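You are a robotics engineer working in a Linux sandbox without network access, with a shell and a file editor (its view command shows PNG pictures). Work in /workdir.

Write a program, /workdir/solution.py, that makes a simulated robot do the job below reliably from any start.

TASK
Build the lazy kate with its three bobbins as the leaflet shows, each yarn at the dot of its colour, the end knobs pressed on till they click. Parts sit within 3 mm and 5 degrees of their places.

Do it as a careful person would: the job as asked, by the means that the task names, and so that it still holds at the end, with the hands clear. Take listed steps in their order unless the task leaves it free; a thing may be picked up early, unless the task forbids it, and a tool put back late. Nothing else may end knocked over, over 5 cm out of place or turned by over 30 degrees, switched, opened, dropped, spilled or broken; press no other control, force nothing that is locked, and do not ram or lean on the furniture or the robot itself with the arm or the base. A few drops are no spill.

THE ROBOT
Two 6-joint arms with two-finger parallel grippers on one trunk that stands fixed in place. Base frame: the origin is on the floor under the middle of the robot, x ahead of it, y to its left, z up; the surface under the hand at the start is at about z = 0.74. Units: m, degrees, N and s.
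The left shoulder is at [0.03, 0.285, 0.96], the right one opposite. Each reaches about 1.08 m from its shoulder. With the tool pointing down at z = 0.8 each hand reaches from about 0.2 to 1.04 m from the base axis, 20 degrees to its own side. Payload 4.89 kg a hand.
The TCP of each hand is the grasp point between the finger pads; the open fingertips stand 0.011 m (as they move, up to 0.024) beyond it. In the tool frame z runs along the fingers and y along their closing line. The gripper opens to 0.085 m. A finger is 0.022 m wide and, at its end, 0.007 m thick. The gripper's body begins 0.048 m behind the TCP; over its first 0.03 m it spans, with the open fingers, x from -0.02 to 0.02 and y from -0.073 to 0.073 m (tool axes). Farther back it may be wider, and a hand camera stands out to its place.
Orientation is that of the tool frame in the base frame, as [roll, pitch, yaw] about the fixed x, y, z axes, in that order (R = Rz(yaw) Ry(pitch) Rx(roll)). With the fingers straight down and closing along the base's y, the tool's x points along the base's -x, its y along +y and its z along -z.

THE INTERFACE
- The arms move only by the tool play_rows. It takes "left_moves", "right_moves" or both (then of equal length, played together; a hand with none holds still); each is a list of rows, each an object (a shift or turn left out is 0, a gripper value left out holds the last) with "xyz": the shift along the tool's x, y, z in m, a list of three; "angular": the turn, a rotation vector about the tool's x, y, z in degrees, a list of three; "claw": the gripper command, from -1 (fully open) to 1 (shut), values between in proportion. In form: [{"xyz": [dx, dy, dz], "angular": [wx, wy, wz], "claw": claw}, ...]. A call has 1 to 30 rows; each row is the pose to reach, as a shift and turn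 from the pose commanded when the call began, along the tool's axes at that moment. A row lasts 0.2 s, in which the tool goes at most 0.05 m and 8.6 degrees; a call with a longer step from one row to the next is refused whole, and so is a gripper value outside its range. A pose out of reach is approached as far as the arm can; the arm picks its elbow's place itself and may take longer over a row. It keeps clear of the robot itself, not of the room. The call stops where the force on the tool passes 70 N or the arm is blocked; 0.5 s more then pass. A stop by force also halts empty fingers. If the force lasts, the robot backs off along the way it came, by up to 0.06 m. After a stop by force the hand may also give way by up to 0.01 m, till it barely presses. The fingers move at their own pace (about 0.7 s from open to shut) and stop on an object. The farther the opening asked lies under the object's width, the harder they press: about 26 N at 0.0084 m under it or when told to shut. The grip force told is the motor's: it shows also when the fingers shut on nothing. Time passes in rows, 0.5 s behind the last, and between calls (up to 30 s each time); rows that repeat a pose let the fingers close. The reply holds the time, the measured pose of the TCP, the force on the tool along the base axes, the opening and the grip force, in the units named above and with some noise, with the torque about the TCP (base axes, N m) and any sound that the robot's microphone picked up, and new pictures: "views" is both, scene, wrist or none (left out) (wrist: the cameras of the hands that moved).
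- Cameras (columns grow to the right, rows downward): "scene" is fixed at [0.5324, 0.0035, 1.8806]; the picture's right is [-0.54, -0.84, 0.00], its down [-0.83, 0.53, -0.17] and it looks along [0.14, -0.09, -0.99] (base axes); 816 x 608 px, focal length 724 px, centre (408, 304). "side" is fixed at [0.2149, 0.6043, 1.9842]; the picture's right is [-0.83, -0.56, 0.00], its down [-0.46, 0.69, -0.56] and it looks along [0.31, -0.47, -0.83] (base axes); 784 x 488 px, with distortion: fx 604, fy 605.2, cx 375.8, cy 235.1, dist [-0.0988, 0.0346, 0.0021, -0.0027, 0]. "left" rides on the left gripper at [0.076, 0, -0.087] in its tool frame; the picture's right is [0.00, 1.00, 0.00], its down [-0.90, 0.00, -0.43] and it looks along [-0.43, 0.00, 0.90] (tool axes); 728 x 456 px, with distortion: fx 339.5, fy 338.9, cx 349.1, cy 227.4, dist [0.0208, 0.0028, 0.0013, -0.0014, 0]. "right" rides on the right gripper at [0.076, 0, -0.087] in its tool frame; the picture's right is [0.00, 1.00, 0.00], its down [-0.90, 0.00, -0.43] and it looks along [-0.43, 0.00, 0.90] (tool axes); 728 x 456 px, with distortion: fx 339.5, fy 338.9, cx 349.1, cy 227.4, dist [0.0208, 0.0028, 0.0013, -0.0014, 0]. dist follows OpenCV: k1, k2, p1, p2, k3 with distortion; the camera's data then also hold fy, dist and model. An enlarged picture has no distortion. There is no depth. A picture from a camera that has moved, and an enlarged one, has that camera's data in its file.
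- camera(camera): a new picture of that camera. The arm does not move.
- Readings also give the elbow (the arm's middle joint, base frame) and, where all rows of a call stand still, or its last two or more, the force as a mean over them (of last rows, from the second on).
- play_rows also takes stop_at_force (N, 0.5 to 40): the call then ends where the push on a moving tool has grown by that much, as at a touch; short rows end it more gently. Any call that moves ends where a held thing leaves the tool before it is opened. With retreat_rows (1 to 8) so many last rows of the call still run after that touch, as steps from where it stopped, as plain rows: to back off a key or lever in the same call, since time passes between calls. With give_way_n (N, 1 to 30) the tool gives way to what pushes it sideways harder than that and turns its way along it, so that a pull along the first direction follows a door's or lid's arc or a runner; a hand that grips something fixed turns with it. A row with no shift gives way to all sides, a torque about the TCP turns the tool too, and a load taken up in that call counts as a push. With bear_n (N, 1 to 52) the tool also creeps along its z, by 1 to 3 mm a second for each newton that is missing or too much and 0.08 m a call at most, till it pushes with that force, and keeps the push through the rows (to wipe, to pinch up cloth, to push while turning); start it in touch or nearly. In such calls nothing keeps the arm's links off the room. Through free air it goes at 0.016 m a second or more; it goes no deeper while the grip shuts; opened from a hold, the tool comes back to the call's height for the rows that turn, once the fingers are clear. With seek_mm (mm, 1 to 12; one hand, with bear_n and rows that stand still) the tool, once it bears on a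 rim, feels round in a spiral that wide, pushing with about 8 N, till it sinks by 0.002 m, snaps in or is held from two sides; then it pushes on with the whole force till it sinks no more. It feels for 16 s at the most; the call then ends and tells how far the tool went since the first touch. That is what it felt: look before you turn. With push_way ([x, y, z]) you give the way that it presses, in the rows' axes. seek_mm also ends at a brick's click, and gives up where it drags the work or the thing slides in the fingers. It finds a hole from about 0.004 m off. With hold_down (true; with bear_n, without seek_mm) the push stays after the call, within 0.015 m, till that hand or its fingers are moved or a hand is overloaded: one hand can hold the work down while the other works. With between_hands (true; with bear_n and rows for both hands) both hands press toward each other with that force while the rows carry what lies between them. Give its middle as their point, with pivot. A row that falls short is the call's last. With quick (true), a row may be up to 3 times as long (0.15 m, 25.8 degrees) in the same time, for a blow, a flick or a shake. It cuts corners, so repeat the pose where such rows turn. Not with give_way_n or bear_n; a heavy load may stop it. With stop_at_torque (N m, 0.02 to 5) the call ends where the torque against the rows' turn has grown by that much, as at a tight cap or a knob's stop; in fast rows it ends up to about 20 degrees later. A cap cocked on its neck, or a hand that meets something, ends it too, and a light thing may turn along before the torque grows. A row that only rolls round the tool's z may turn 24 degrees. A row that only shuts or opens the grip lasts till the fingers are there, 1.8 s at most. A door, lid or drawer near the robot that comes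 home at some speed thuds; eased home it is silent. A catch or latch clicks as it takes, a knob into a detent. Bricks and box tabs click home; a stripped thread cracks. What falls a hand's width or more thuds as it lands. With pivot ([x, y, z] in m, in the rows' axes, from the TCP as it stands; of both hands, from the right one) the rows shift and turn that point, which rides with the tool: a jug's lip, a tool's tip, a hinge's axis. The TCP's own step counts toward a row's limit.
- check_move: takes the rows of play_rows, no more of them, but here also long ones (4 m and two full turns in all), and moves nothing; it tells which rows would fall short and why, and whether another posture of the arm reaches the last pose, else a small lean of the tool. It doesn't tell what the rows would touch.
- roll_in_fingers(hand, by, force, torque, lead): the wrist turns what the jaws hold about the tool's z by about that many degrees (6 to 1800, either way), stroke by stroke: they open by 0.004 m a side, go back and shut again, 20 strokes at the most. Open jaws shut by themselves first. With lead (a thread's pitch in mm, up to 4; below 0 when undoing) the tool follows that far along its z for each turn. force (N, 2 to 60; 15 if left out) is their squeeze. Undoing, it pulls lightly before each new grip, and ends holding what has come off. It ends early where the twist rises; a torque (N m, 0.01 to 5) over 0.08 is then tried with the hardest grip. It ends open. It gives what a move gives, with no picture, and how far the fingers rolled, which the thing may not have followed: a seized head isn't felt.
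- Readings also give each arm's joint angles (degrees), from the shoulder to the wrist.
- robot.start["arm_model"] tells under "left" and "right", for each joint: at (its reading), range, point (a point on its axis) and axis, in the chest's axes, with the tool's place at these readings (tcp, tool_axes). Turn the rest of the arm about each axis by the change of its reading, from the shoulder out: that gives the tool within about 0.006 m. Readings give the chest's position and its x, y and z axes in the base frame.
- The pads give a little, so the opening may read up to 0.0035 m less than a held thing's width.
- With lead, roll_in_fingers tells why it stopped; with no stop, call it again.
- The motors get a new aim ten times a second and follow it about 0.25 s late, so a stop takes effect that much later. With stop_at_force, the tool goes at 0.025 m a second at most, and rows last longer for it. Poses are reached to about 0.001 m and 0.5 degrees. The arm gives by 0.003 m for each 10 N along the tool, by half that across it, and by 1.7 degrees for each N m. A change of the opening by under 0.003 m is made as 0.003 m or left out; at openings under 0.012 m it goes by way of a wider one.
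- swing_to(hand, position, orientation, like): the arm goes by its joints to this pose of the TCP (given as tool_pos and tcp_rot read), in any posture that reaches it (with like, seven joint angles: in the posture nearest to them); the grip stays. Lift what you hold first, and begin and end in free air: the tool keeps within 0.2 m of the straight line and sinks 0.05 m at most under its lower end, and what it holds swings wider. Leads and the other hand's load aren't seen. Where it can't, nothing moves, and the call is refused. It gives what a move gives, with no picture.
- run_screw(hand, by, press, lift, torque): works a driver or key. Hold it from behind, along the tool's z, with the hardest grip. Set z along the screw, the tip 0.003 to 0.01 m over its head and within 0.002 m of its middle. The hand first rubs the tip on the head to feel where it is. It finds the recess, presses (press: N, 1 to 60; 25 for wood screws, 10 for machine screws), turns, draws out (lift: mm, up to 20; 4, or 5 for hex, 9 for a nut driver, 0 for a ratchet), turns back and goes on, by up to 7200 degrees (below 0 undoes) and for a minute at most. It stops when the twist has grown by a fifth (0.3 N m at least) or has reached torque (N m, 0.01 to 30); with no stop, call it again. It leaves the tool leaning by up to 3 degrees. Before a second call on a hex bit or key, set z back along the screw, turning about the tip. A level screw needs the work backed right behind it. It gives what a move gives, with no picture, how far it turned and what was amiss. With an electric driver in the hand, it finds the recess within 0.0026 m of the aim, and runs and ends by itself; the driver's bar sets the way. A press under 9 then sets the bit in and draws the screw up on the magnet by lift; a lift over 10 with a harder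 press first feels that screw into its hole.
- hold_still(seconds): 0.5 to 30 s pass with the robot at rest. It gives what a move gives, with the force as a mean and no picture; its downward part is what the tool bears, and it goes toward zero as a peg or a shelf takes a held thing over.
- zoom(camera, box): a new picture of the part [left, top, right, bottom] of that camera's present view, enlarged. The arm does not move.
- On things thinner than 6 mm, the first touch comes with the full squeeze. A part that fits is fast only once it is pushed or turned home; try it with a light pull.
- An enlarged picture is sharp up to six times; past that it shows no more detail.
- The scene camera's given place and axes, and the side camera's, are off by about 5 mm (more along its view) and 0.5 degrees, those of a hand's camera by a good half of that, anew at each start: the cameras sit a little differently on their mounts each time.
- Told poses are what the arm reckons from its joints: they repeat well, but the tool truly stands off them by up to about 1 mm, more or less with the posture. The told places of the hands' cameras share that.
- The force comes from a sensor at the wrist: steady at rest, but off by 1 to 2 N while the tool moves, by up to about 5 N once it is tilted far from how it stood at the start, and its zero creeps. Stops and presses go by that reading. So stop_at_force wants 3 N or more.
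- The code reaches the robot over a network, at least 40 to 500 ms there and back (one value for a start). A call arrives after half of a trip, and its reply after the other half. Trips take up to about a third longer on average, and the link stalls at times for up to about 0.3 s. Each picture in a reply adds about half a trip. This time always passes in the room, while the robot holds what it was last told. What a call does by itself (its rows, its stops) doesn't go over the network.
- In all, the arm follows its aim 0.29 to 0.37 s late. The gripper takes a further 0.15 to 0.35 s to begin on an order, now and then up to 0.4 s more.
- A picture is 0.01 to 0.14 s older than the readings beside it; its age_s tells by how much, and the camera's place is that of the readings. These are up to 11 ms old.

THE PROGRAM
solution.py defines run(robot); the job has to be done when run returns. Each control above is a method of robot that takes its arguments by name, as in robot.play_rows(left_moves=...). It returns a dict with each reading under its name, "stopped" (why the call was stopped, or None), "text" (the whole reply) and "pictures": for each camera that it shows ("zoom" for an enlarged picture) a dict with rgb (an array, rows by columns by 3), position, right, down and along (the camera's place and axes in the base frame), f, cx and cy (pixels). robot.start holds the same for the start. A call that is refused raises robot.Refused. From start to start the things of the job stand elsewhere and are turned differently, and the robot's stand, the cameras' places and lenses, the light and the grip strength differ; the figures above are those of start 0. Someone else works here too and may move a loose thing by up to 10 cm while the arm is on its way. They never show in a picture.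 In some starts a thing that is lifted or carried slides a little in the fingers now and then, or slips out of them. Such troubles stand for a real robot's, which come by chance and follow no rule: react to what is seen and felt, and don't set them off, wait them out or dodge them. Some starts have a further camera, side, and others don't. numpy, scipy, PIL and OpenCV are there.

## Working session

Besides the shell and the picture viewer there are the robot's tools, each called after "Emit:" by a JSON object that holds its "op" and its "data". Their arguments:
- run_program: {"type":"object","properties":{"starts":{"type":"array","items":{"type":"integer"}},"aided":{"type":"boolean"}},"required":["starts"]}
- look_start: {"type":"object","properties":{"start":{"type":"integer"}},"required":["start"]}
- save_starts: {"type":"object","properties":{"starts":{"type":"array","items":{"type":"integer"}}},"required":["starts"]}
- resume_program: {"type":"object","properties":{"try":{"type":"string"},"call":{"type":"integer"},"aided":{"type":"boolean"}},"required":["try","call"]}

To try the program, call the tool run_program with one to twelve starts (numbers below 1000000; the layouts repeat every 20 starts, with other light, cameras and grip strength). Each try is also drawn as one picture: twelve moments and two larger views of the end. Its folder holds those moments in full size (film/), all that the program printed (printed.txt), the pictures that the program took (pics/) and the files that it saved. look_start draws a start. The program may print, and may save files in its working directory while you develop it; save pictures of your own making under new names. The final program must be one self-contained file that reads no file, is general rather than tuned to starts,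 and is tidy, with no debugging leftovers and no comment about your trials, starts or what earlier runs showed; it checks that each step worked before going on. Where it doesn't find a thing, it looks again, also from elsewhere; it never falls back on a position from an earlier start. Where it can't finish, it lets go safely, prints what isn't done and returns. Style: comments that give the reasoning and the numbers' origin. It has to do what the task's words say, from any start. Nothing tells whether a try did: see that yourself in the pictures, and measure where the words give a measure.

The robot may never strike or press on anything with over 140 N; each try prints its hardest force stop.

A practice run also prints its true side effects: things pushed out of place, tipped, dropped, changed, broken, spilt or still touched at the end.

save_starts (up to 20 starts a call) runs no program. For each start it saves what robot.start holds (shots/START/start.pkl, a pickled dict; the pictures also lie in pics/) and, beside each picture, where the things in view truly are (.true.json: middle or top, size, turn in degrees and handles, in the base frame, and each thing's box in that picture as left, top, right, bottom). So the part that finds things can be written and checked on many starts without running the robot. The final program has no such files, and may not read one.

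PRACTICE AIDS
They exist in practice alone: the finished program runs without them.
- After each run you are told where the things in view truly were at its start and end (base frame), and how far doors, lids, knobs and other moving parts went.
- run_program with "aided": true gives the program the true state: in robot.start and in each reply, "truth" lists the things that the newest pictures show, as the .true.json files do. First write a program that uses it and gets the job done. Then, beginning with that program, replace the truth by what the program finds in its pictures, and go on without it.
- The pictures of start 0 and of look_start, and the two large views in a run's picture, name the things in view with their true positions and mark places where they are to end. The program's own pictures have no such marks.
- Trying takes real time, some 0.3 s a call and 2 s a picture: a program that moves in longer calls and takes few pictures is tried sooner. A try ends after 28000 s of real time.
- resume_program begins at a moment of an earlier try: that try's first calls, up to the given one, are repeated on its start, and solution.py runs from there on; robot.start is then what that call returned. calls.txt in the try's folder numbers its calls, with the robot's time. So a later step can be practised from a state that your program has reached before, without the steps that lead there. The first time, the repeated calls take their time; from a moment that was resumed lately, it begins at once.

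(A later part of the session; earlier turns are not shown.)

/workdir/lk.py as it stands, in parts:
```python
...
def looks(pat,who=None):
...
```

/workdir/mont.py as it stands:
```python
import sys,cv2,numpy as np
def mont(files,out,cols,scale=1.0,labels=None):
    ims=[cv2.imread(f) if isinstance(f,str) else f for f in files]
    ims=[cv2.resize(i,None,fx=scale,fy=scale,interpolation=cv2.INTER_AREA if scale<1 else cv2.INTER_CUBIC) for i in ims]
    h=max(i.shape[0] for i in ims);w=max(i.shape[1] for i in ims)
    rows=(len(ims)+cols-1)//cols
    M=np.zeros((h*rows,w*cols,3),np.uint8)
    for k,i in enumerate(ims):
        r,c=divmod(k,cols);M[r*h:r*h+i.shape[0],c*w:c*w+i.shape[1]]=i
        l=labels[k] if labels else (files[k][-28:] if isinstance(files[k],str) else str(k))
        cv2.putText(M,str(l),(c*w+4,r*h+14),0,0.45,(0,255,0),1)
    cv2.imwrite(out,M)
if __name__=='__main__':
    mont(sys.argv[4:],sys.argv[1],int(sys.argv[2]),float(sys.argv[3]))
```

View /workdir/runs/011_start112/film.png

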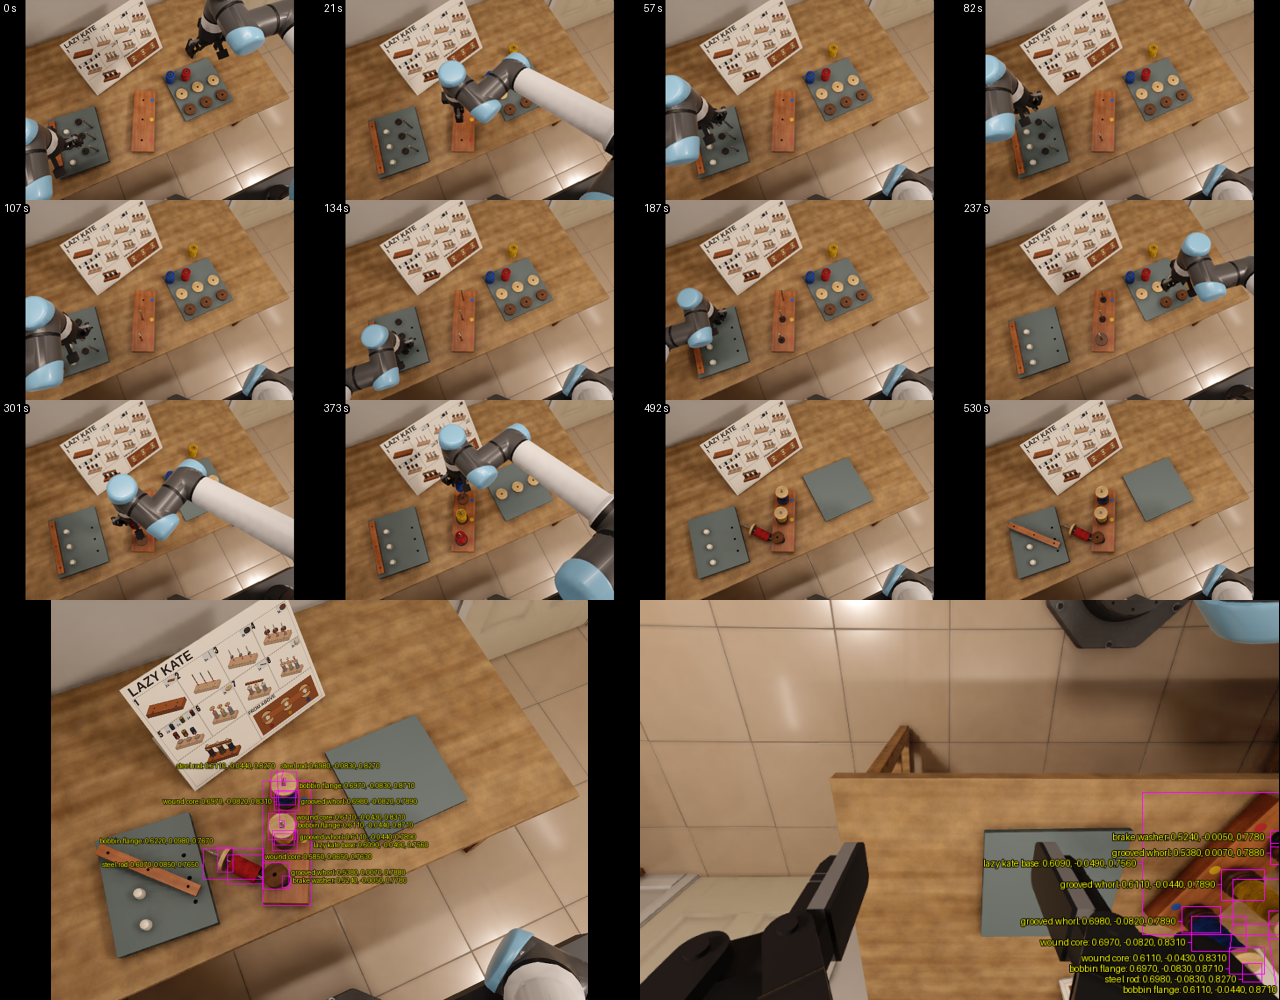

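```bash
cd /workdir && awk '/== add \[.bar/{f=1} f' runs/011_start112/log.txt | grep -v "options\|look " | cut -c1-175 | sed -n 15,32p; cat > t_a.py <<'E'
from lk import *
L=list(looks('011_start112',['gauge','sight_tip']))
i=next(k for k,l in enumerate(L) if l['L'].name=='bar')
L=L[i:i+6]
mont([cv2.imread(l['file']) for l in L],'v/a.png',3,0.8,[l['who'] for l in L])
E
python t_a.py; for s in 113 114 115 116 117 118 119 120 121 126 128; do echo "-- $s"; awk '/== add \[.bar/{f=1} /== add \[.knob/{f=0} f' runs/011_start$s/log.txt | grep "gauge \[\|sight_tip 0\|lower depth" | sed -E 's/fit sight_tip ([0-9.]+) \[[^]]*\] d (\[[^]]*\]).*/\1\2/' | tr -s ' ' | paste -sd' '; done
```

```text
    fit sight_tip 0.52 [ 0.5253 -0.0057  0.9039] d [ 1.1 -1.4 -0. ] lean [ 0.3 -0. ] n1 0.0s
   l 481.0 lower [ 0.5791 -0.0297  0.9419] e [ 0.2 -0.1  0.3] [-0.1  0.1  0. ] F [-0.4, -0.2, 0.2] w 0.026  
   l 484.5 lower [ 0.5792 -0.0297  0.9008] e [ 0.4  0.3 19.6] [-0.3 -0.6  0. ] F [-0.9, -0.1, 0.2] w 0.026 {'stop_at_force': 7} ["stopped in row 14 (left hand): the force on t
    lower depth 9.5 of 29.0 off [-0.7 -0.1]
   l 486.9 fly [0.6166 0.0053 0.96  ] e [0.7 0.4 2.3] [ 0.8  1.  -0. ] F [0.1, 0.1, 4.4] w 0.026 {'opening': None} 
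    fit fitted 0.63 [ 0.65   -0.0087  0.9492] d [-0.4 -0.7  1.8] lean [ 0.2 -0.5] n1 0.1s
    fit fitted 0.66 [ 0.6501 -0.0088  0.949 ] d [-0.2 -0.8  1.5] lean [-0.4 -0.2] n1 0.0s
    gauge [-36.    0.1  13.1] [ 0.7 -0.1] yaw 179.7
    fit sight_tip 0.40 [ 0.611  -0.0431  0.9039] d [-1.2  1.2 -0. ] lean [-0.1  0.1] n1 0.0s
    fit sight_tip 0.08 [ 0.5207 -0.0042  0.9039] d [-3.5  0.2  0. ] lean [ 0. -0.] n1 0.0s
!! add a rod's tip is not where it should be
   l 491.5 fly [0.62 0.45 1.08] e [ 0.  -0.5 -0.3] [-0.   0.2  0.1] F [-0.1, -0.6, -1.1] w 0.026 {'opening': None} ['heard: thud']
    look_round base [ 0.609 -0.049  0.757] 1.00 | rod [ 0.524 -0.004  0.828] 1.00 | rod [ 0.611 -0.043  0.828] 1.00 | rod [ 0.698 -0.082  0.828] 1.00 | washer [ 0.524 -0.004  
== add ['bar', 1]
   l 495.7 fly [0.616  0.0071 0.9594] e [-0.6  0.2 -0.6] [-0.1 -0.   0.2] F [-0.2, -0.3, 0.1] w 0.026 {'opening': None} 
    fit fitted 0.66 [ 0.6482 -0.0068  0.9456] d [0.  0.4 0.3] lean [-0.1  0.2] n1 0.1s
    fit fitted 0.66 [ 0.6482 -0.0068  0.9456] d [0.  0.4 0.3] lean [-0.1  0.2] n1 0.0s
    gauge [-35.9   0.4  12.8] [ 0.8 -0.1] yaw 179.7
-- 113
 gauge [-35.5 -0. 14.1] [-1. -0.] yaw 180.0  0.40[-2.1 1.1 0. ]  0.52[ 1.2 -0.3 -0. ]  lower depth 24.4 of 29.0 off [0.2 0.2]
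-- 114
 gauge [-36.8 1.1 14. ] [-0.5 -0. ] yaw -179.8  0.38[1.5 0.2 0. ]  0.52[ 1. -0.1 -0. ]  lower depth 25.1 of 29.0 off [-0.5 0.6]
-- 115
 gauge [-35.2 0.1 14.3] [-1.2 0.1] yaw -179.6  0.42[-0.2 1. -0.1]  0.43[ 1. -0.2 -0. ]  lower depth 25.7 of 29.0 off [-0.3 -0.1]
-- 116
 gauge [-36.1 -0.1 14.2] [-1.1 -0. ] yaw -179.9  0.39[-1.4 -1.6 -0. ]  0.54[-0.6 -0.5 -0. ]  lower depth 25.6 of 29.0 off [-0.5 -0.2]
-- 117
 gauge [-35. 0.7 13.9] [-0.9 0. ] yaw 180.0  0.40[0.9 0.9 0. ]  0.50[ 1.6 0.4 -0. ]  lower depth 25.3 of 29.0 off [ 0. -0.3]
-- 118
 gauge [-35. 1.5 16.7] [-2.7 -0. ] yaw -179.9  0.39[-0.4 0.6 -0. ]  0.51[-0.2 0.8 -0. ]  lower depth 25.6 of 29.0 off [-0.4 -0.4]
-- 119
 gauge [-34.9 0.5 13.1] [-0.7 -0. ] yaw 180.0  0.36[ 0.2 1.2 -0. ]  0.46[ 1. -0. -0.1]  lower depth 9.0 of 29.0 off [ 0.1 -0.1]  gauge [-35.2 -0.2 11.8] [ 1.2 -0.1] yaw 179.8  0.36[-1. -0.5 -0. ]  0.48[ 1. -0.5 -0.1]  lower depth 24.8 of 29.0 off [-0. 0.]
-- 120
 gauge [-36.1 0.8 13.8] [-1.2 0. ] yaw 179.8  0.40[-2.2 -0. 0. ]  0.54[ 0.9 0.8 -0. ]  lower depth 25.0 of 29.0 off [-0.7 0.2]
-- 121
 gauge [-35.3 -0.5 13.8] [-0.2 0.1] yaw 179.9  0.40[-2.2 -1.7 -0. ]  0.52[ 0.7 1.1 -0. ]  lower depth 25.5 of 29.0 off [0.1 0.5]
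-- 126
 gauge [-35.5 0.9 14.2] [-0.6 0. ] yaw -179.9  0.38[ 1.9 0.5 -0. ]  0.49[ 0.8 0.6 -0. ]  lower depth 25.5 of 29.0 off [ 0.3 -0.1]
-- 128
 gauge [-36.8 -0.3 18.8] [-5. -0.1] yaw 179.7  0.42[-1.2 0.4 -0. ]  0.54[-0.7 -0.5 -0. ]  lower depth 25.9 of 29.0 off [-0.8 -0.3]
```

View /workdir/v/a.png

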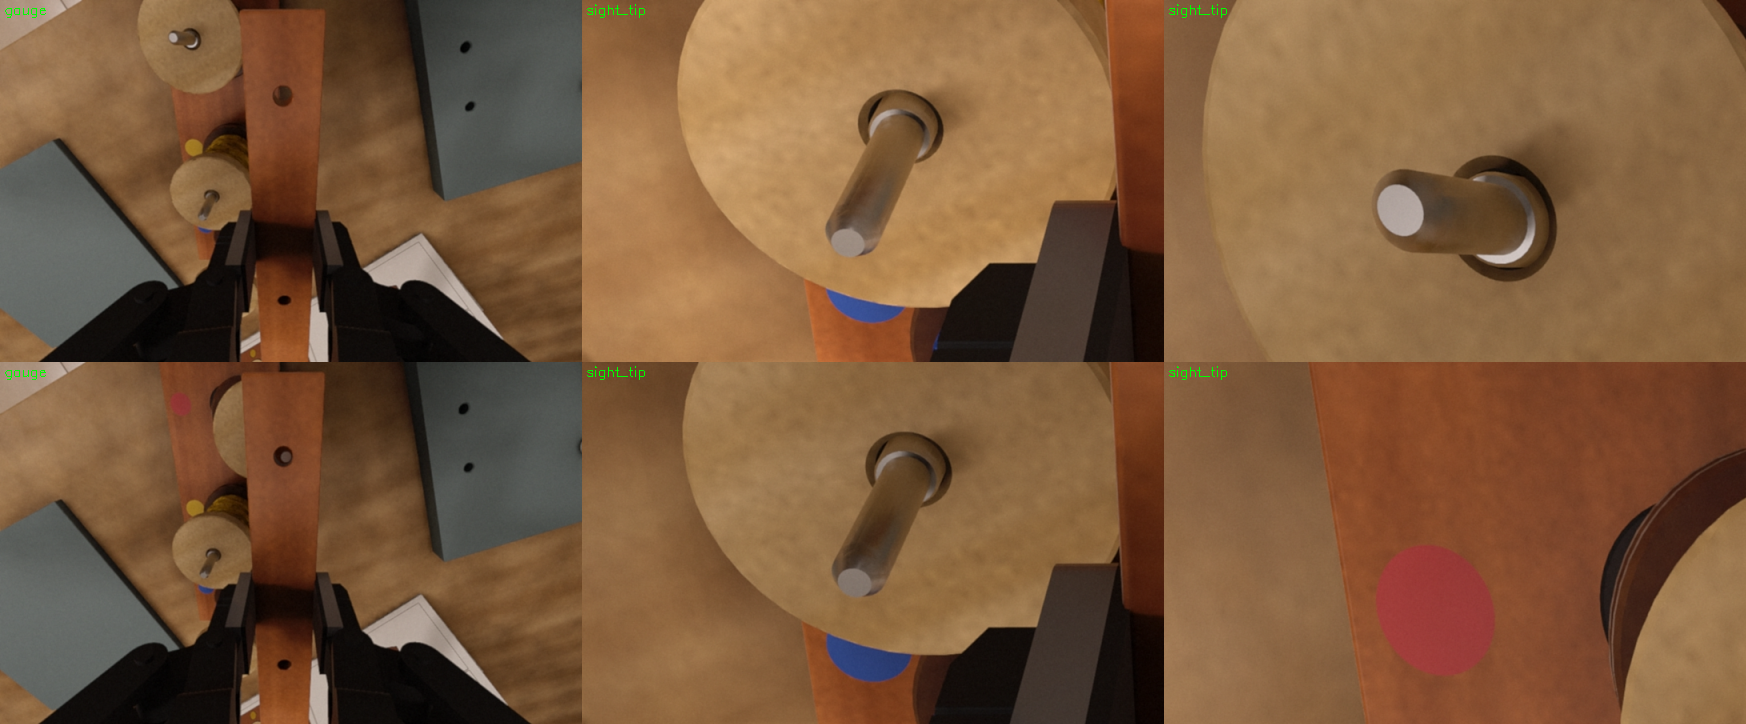

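```bash
cd /workdir && f(){ grep -v "options\|look \|line_up\|look_round base" runs/011_start$1/log.txt | grep -B$2 -A$3 "^!! add" | cut -c1-165; }; echo 115; f 115 5 6; echo 114; f 114 4 0; echo 118; f 118 5 0
```

```text
115
114
   r 295.3 pick [ 0.5968 -0.3556  0.7732] e [ 0.5 -0.2 -0. ] [-0.1 -0.1 -0.1] F [0.0, 0.0, 0.1] w 0.0679 {'stop_at_force': 8} 
   r 297.9 pick [ 0.597  -0.3557  0.7732] e [ 0.4 -0.2 -0.1] [-0.1 -0.1 -0.1] F [-0.4, -0.1, 0.4] w 0.0548 {'opening': 0} 
    pick [0.6 0.  7.5] [-0.1 -0. ]
   r 299.9 fly [0.6545 0.1347 0.9548] e [ -57.3 -490.3  -96. ] [ 0.2 -0.1 -0.1] F [0.1, 0.1, 0.0] w 0.0 {'opening': None} ['stopped in row 5 (right hand): the held t
!! add the whorl has left the fingers
--
   r 327.6 pick [ 0.5962 -0.3553  0.7729] e [-0.6 -0.2 -0.4] [ 0.2 -0.  -0.1] F [0.8, 0.0, 0.5] w 0.0679 {'stop_at_force': 8} 
   r 330.2 pick [ 0.596  -0.3554  0.7727] e [ 0.1  0.3 -0.1] [-0.1  0.   0. ] F [-0.5, 0.6, -0.3] w 0.0545 {'opening': 0} 
    pick [-0.1 -0.   7.3] [-0. -0.]
   r 333.4 fly [0.6539 0.1347 0.9546] e [ -41.1 -343.1    6.8] [-0.   0.  -0.1] F [-0.2, 0.2, 0.2] w 0.0 {'opening': None} ['heard: thud', 'stopped in row 11 (right 
!! add the whorl has left the fingers
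--
   r 556.1 pick [ 0.7037 -0.362   0.7738] e [-0.1  0.2  0.3] [-0.2 -0.1  0.4] F [0.8, 0.2, 0.7] w 0.0679 {'stop_at_force': 8} 
   r 558.7 pick [ 0.7037 -0.3619  0.7739] e [-0.1  0.1 -0. ] [-0.1  0.   0.1] F [0.3, 0.6, 1.2] w 0.056 {'opening': 0} 
    pick [-0.1 -0.  11.7] [ 0. -0.]
   r 562.7 fly [0.6535 0.1341 0.955 ] e [  20.2 -194.5    7. ] [-0.   0.2  0.3] F [0.3, 0.5, 0.2] w 0.0 {'opening': None} ['heard: thud', 'stopped in row 15 (right h
!! add the flange has left the fingers
118
    fit locate 0.58 [ 0.7475 -0.2252  0.8226] d [-0.3 -0.   1. ] lean [0.1 0.5] n1 0.1s
   r 297.4 pick [ 0.7475 -0.2252  0.8196] e [ 0.1  0.3 -0.2] [ 0.3  0.1 -0.1] F [-0.2, -0.5, 0.2] w 0.0547 {'stop_at_force': 8} 
   r 299.7 pick [ 0.7476 -0.2251  0.8195] e [ 0.1 -0.   0.2] [ 0.1  0.1 -0.1] F [-0.6, -0.5, 0.3] w 0.0419 {'opening': 0} 
    pick [ 0.2 -0.  -2.9] [0.1 0. ]
   r 302.2 fly [ 0.5953 -0.0827  0.9997] e [ 82.3 -77.3   5.9] [-0.3 -0.3 -0.2] F [0.3, -0.1, -0.6] w 0.0007 {'opening': None} ['heard: thud', 'stopped in row 10 (ri
!! add the blue core has left the fingers
--
   r 369.0 pick [ 0.8547 -0.3767  0.7693] e [0.2 0.4 0.2] [ 0.2 -0.   0. ] F [0.4, -0.5, 0.4] w 0.0403 {'opening': 0} 
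    pick [-34.6  -0.    8.2] [-57.3  -0. ]
== put_down [1]
   r 373.1 fly [ 0.7402 -0.3003  0.7966] e [  0.1   0.2 138.7] [-0.1 -0.1  0. ] F [0.0, -0.3, 0.0] w 0.0 {'opening': None} ['heard: thud', 'stopped in row 15 (right 
!! put_down the yellow core has left the fingers
!! add the yellow core has left the fingers
```

```bash
cd /workdir && grep -v "options\|look \|line_up\|look_round base" runs/011_start128/log.txt | grep -B62 -A0 "^!! add" | grep "==\|fit\|gauge\|depth\|pick \[" | cut -c1-125; for s in 112 113 114 115 116 117 118 119 120 121 126 128; do echo -n "$s: "; awk '/== add/{n=$3 $4} /pick \[/{p=$0} /gauge(_rod)? \[/{print n, p, $0}' runs/011_start$s/log.txt | python3 -c "
import sys,re
o=[]
for l in sys.stdin:
    v=[[float(x) for x in m.split()] for m in re.findall(r' \[([-\d. ]+)\]',l)]
    d=[round(a-b,1) for a,b in zip(v[2],v[0])];t=round(v[3][0]-v[1][0],1) if len(v)>3 else 0
    if max(map(abs,d))>2.5 or abs(t)>2.5: o.append(l.split()[0][2:9]+str(d)+'t'+str(t))
print(*o)"; done
```

```text
   l 86.1 pick [0.7587 0.1534 0.8692] e [ 0.3 -0.3 -0.5] [ 0.   0.1 -0.1] F [-0.6, -0.3, 0.2] w 0.0204 {'stop_at_force': 8} 
   l 87.8 pick [0.7588 0.1533 0.869 ] e [ 0.2 -0.1 -0.2] [ 0.1  0.1 -0.1] F [-0.7, 0.0, 0.1] w 0.0079 {'opening': 0} 
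    pick [  0.3   0.  -28.5] [0.1 0. ]
    fit gauge_rod 0.57 [ 0.7327 -0.0641  0.9784] d [-0.  -0.7 -0.8] lean [-0.1  0. ] n1 0.0s
    gauge_rod [  0.3  -0.7 -27.7]
    fit sight_base 0.62 [ 0.7331 -0.0638  0.7717] d [ 0.7  0.2 -0. ] lean [ 0. -0.] n3 0.1s
    lower depth 22.1 of 38.0 off [ 0.2 -0.2]
    fit confirm 0.41 [ 0.7331 -0.0634  0.9011] d [-0.   0.4 -1.6] lean [-0.  0.] n1 0.0s
== add ['rod', 2]
    fit locate 0.51 [0.704  0.1512 0.8976] d [ 0.3  1.1 -0.1] lean [-0.4  0. ] n1 0.1s
    fit locate 0.48 [0.7041 0.1512 0.8971] d [ 0.1 -0.1 -0.6] lean [-0.3  0. ] n1 0.1s
   l 109.6 pick [0.7041 0.1512 0.869 ] e [0.1 0.  0.5] [ 0.   0.3 -0.1] F [-0.4, 0.3, 0.3] w 0.0204 {'stop_at_force': 8} 
   l 111.3 pick [0.7041 0.1512 0.8692] e [0.1 0.1 0.4] [-0.2 -0.3 -0.1] F [0.2, 0.6, 0.2] w 0.0079 {'opening': 0} 
    pick [  0.1   0.  -27.5] [-0.2 -0. ]
    fit gauge_rod 0.30 [0.7064 0.0269 0.9695] d [-0.  -0.3 -8.6] lean [-0.2  0.1] n1 0.0s
    gauge_rod [  0.1   0.  -27.5]
    fit sight_base 0.66 [ 0.7334 -0.0636  0.7717] d [0.3 0.2 0. ] lean [ 0. -0.] n3 0.1s
    lower depth 13.2 of 38.0 off [-0.2 -0.5]
    fit gauge_rod 0.41 [0.7069 0.0262 0.9707] d [-0.  -0.9 -7.3] lean [ 0.2 -0.1] n1 0.0s
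    gauge_rod [ 11.6  -0.9 -29.2]
    fit sight_base 0.65 [ 0.7332 -0.0636  0.7717] d [-0.1  0.1 -0. ] lean [0. 0.] n3 0.0s
    lower depth -10.8 of 38.0 off [0.1 0.1]
    fit gauge_rod 0.39 [0.7069 0.0279 0.9784] d [-0.1  0.4 -0.3] lean [0. 0.] n1 0.0s
    gauge_rod [  1.6  -0.6 -19.9]
    fit sight_base 0.65 [ 0.7332 -0.0634  0.7717] d [-0.1  0.1 -0. ] lean [0. 0.] n3 0.1s
    lower depth -1.2 of 38.0 off [-0.1 -0. ]
    fit gauge_rod 0.45 [0.7064 0.0273 0.9793] d [-0.1 -0.1  0.4] lean [-0.1  0. ] n1 0.0s
    gauge_rod [  0.4  -0.7 -19.1]
    fit sight_base 0.65 [ 0.7333 -0.0636  0.7717] d [ 0.1 -0.2  0. ] lean [0. 0.] n3 0.1s
    lower depth -0.4 of 38.0 off [-0.8 -0.1]
    fit gauge_rod 0.40 [0.7066 0.0279 0.9786] d [-0.1  0.   0.2] lean [ 0.1 -0.1] n1 0.0s
    gauge_rod [  0.   -0.7 -18.9]
    fit sight_base 0.64 [ 0.7331 -0.0635  0.7717] d [-0.2  0.  -0. ] lean [0. 0.] n3 0.1s
    lower depth -0.2 of 38.0 off [ 0.3 -0.2]
    fit gauge_rod 0.44 [0.7064 0.0277 0.9786] d [-0.1  0.2  0.2] lean [-0.1 -0. ] n1 0.0s
    gauge_rod [ -0.1  -0.5 -18.9]
    fit sight_base 0.65 [ 0.7336 -0.0634  0.7717] d [ 0.4  0.1 -0. ] lean [0. 0.] n3 0.1s
    lower depth -0.5 of 38.0 off [ 0.5 -0.2]
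112: 
113: 
114: whorl',[-0.4, 0.2, 3.8]t-0.1
115: 
116: 
117: washer'[2.4, 1.0, -3.4]t-1.0
118: 
119: 
120: 
121: 
126: flange'[0.4, 0.0, -4.7]t-0.2
128: rod',2][11.5, -0.9, -1.7]t0 rod',2][1.5, -0.6, 7.6]t0 rod',2][0.3, -0.7, 8.4]t0 rod',2][-0.1, -0.7, 8.6]t0 rod',2][-0.2, -0.5, 8.6]t0 rod',2][-0.6, -0.5, 9.0]t0 bar',1][-1.1, -0.3, 5.1]t-4.9
```

```bash
cd /workdir && ls && wc -l src/* && cat src/a_head.py src/b_shapes.py
```

```text
build.py
dv.py
lib0.py
lk.py
mont.py
pics
runs
shots
sol.py
sol_011.py
solution.py
src
src_010
start0
t_a.py
t_cal.py
t_col.py
t_conv.py
t_core.py
t_dim.py
t_g.py
t_geo.py
t_held.py
t_knob.py
t_mock.py
t_prof.py
t_rod.py
t_rod2.py
t_rod3.py
t_sock.py
t_sq.py
t_sur.py
v
x1.py
x2.py
x3.py
   78 src/a_head.py
  161 src/b_shapes.py
  178 src/c_view.py
  260 src/d_survey.py
  198 src/e_hand.py
  525 src/f_job.py
   64 src/z_log.py
 1464 total
import copy
import functools
import itertools

import cv2
import numpy as np
from scipy.optimize import least_squares
from scipy.spatial.transform import Rotation

MM = 0.001
UP = np.array([0.0, 0.0, 1.0])


# ---------------------------------------------------------------- geometry

def unit(v):
    v = np.asarray(v, float)
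    return v / np.maximum(np.linalg.norm(v, axis=-1, keepdims=True), 1e-12)


def turn(axis, degrees):
    return Rotation.from_rotvec(unit(axis) * np.radians(degrees)).as_matrix()


def angle_between(a, b):
    return float(np.degrees(np.arccos(np.clip(unit(a) @ unit(b), -1, 1))))


def heading(v):
    return float(np.degrees(np.arctan2(v[1], v[0])))


def half_turn(degrees):
    """The same line's heading between -90 and 90."""
    return (degrees + 90) % 180 - 90


def swing(a, b):
    """The smallest rotation that takes direction a to direction b."""
    axis = np.cross(a, b)
    if np.linalg.norm(axis) < 1e-9:
        axis = np.cross(a, [0.6, 0.8, 0.1])
    return turn(axis, angle_between(a, b))


class Pose:
    """A rigid placement: pose(points) maps the thing's own axes to the outer frame."""

    def __init__(self, p=(0, 0, 0), R=None):
        self.p = np.array(p, float)
        self.R = np.eye(3) if R is None else np.array(R, float)

    def __call__(self, points):
        return np.asarray(points, float) @ self.R.T + self.p

    def __mul__(self, other):
        return Pose(self(other.p), self.R @ other.R)

    def inverse(self):
        return Pose(-self.p @ self.R, self.R.T)

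    def shifted(self, by):
        return Pose(self.p + by, self.R)

    def raised(self, by):
        return self.shifted(UP * by)

    def nudged(self, six):
        """Shifted and turned (radians, about its own origin) along the outer axes."""
        return Pose(self.p + six[:3], Rotation.from_rotvec(six[3:]).as_matrix() @ self.R)

    def offset_to(self, other):
        """The six numbers that nudge this pose into the other."""
        return np.r_[other.p - self.p, Rotation.from_matrix(other.R @ self.R.T).as_rotvec()]

    @property
    def axis(self):
        return self.R[:, 2]


# ------------------------------------------------------------------ shapes
# A shape's origin is the middle of its top face and its z points up. All sizes
# are in mm, as measured in enlarged pictures of the parts.

def circle(radius, z, centre=(0, 0), count=48):
    """Points, tangents and outward directions round a level circle."""
    a = np.linspace(0, 2 * np.pi, count, endpoint=False)
    out = np.stack([np.cos(a), np.sin(a), 0 * a], 1)
    return radius * out + [centre[0], centre[1], z], np.cross(UP, out), out


def segment(a, b, spacing=4 * MM):
    count = max(2, int(np.linalg.norm(b - a) / spacing))
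    along = (np.arange(count)[:, None] + 0.5) / count
    return a + along * (b - a), np.tile(unit(b - a), (count, 1))


def joined(curves):
    return np.concatenate([c[0] for c in curves]), np.concatenate([c[1] for c in curves])


class Turned:
    """A round part, given by its (radius, height) profile from the top's middle outward and down."""

    def __init__(self, *profile, faint=(), smooth=(), sunk=()):
        self.sunk = sunk        # corners of the profile that the rim hides in a view from the side
        self.faint = faint      # corners that only a close look tells from their neighbours
        self.smooth = smooth    # rounded corners, which show only against what lies behind them
        self.profile = np.array(profile, float) * MM
        self.squash = np.ones(3)
        self.radius = self.profile[:, 0].max()
        self.height = -self.profile[:, 1].min()
        self.width = 2 * self.radius
        self.half = np.array([self.radius, self.radius, self.height / 2])
        self.middle = -self.half[2] * UP
        self.hull = np.concatenate([circle(r, z, count=16)[0] for r, z in self.profile])

    def outline(self, eye, fine):
        """Points and tangents of the edges that show from eye (in the part's own axes)."""
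        steps = np.diff(self.profile, axis=0)
        normals = unit(np.stack([-steps[:, 1], steps[:, 0]], 1))
        curves = []
        for i, (r, z) in enumerate(self.profile):
            end_on = unit(eye - z * UP)[2] * np.sign(z - self.middle[2]) > 0.35
            if r > 0 and (fine or i not in self.faint) and (end_on or i not in self.sunk):
                points, tangents, out = circle(r, z, count=int(np.clip(r / MM * 4, 16, 64)))
                facing = [np.sum((nr * out + nz * UP) * (eye - points), 1) > 0 for nr, nz in normals[max(i - 1, 0):i + 1]]
                shown = facing[0] ^ facing[-1] if i in self.smooth else facing[0] | facing[-1]
                curves.append((points[shown], tangents[shown]))
        for (r0, z0), (r1, z1), (nr, nz) in zip(self.profile, self.profile[1:], normals):
            # A wall's silhouette is where the line of sight grazes it.
            if nr > 0.5 and z0 - z1 > 2 * MM:
                cosine = (r0 + (z0 - eye[2]) * nz / nr) / max(np.hypot(*eye[:2]), 1e-6)
                for side in (-1, 1) if abs(cosine) < 1 else ():
                    a = np.arctan2(eye[1], eye[0]) + side * np.arccos(cosine)
                    out = np.array([np.cos(a), np.sin(a), 0])
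                    curves.append(segment(r0 * out + z0 * UP, r1 * out + z1 * UP, max(2 * MM, (z0 - z1) / 20)))
        return [part * self.squash for part in joined(curves)]

    def squashed(self, *by):
        other = copy.copy(self)
        other.squash = np.array(by, float)
        return other

    def distance(self, points):
        """Signed distance to the enclosing cylinder."""
        return outside([np.hypot(points[..., 0], points[..., 1]) - self.radius,
                        abs(points[..., 2] + self.height / 2) - self.height / 2])


class Board:
    """A box with circles (x, y, radius, z) marked on or bored into its top face."""

    def __init__(self, size, circles=(), middle_y=0, bevel=0):
        self.corner = (np.array(size, float) - bevel) * MM / 2      # an edge shows along the middle of its bevel
        self.half = np.array(size, float) * MM / 2
        self.middle = np.array([0, middle_y * MM, -self.half[2]])
        self.circles = np.array(circles, float).reshape(-1, 4) * MM
        self.width, self.height = 2 * self.half[1:]
        self.hull = self.middle + self.half * list(itertools.product((-1, 1), repeat=3))

    def outline(self, eye, fine):
        curves = []
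        if eye[2] > 0:
            curves += [circle(r, z, (x, y), 24) for x, y, r, z in self.circles]
        for i, j in ((0, 1), (0, 2), (1, 2)):
            for si, sj in itertools.product((-1, 1), repeat=2):
                if max(si * (eye - self.middle)[i] - self.half[i], sj * (eye - self.middle)[j] - self.half[j]) > 0:
                    at, along = np.zeros(3), np.zeros(3)
                    at[[i, j]] = si * self.corner[i], sj * self.corner[j]
                    along[3 - i - j] = self.corner[3 - i - j]
                    curves.append(segment(self.middle + at - along, self.middle + at + along, 8 * MM))
        return joined(curves)

    def distance(self, points):
        return outside(np.moveaxis(abs(points - self.middle) - self.half, -1, 0))


def outside(gaps):
    gaps = np.asarray(gaps)
    return np.linalg.norm(np.maximum(gaps, 0), axis=0) + np.minimum(gaps.max(axis=0), 0)


def two_ended(height, *profile, **corners):
    """A round part that is the same either way up, from the upper half of its profile."""
    last = 2 * len(profile) - 1
    return Turned(*profile, *[(r, -height - z) for r, z in reversed(profile)],
                  **{kind: which + tuple(last - i for i in which) for kind, which in corners.items()})


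def ring(radius, height):
    """A disc with 0.8 mm chamfers, whose 8.6 mm bore has a 1 mm lead-in."""
    return two_ended(height, (4.3, -1), (5.3, 0), (radius - 0.8, 0), (radius, -0.8), faint=(1, 2), sunk=(0,))


def rod_top(length):
    """So much (m) of a rod from its thin end down."""
    shaft = [(3, -25), (4, -25.5), (4, -length / MM)] if length > 26 * MM else [(3, -length / MM)]
    return Turned((0, 0), (1.8, 0), (3, -3), *shaft)


PLACES = np.array([[-95, 0, 0], [0, 0, 0], [95, 0, 0]]) * MM     # the base's holes, 6 mm off its centre line
DOTS = PLACES + [0, -42.1 * MM, 0]
SOCKETS = np.array([[-35, 75, 0], [20, 75, 0], [75, 75, 0]]) * MM    # where the thick tray holds the rods
HOLE_DEPTH = 21 * MM
SOCKET_DEPTH = 22 * MM

BASE = Board((290, 100, 32), [c for x in (-95, 0, 95) for c in ((x, 0, 4.15, -1), (x, -42.1, 9, 0.1))], -6, 0.8)
BAR = Board((240, 26, 12), [(x, 0, 3.3, 0) for x in (-95, 0, 95)], bevel=0.8)
THICK_TRAY = Board((270, 220, 28), bevel=0.8)
THIN_TRAY = Board((260, 260, 12), bevel=0.8)
LEAFLET = Board((420, 300, 4))
LEAFLET_LEAN = 60
ROD = Turned((0, 0), (1.8, 0), (3, -3), (3, -25), (4, -25.5), (4, -151), (3, -152), (0, -152))
ROD_HEAD = Turned((0, 0), (1.8, 0), (3, -3), (3, -6), smooth=(2, 3))
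WASHER = ring(15, 9)
WHORL = ring(28, 14)
FLANGE = ring(28, 10)
CORE = two_ended(70, (3.8, 0), (5.25, 0), (6.25, -2.4), (16.8, -1.5), (19, -0.8), (21.2, -3),
                 faint=(1,), smooth=(4, 5), sunk=(0, 1, 2, 3))
KNOB = Turned((0, 0), (9, -3), (11.5, -7.9), (11.5, -20), (9, -22), (0, -22), smooth=(2, 3, 4))

YARNS = ("red", "yellow", "blue")
SHAPES = {"rod": ROD, "washer": WASHER, "whorl": WHORL, "flange": FLANGE, "bar": BAR, "knob": KNOB,
          "base": BASE, "thick tray": THICK_TRAY, "thin tray": THIN_TRAY, "leaflet": LEAFLET,
          **{yarn + " core": CORE for yarn in YARNS}}


class Thing:
    def __init__(self, name, pose, score=1.0):
        self.name, self.pose, self.score = name, pose, score
        self.kind = name.split()[-1]
        self.shape = SHAPES[name]
        self.middle = pose(self.shape.middle)
        self.hull = pose(self.shape.hull)
        self.lies = angle_between(pose.axis, UP) > 60

    def distance(self, points):
        return self.shape.distance(self.pose.inverse()(points))
```

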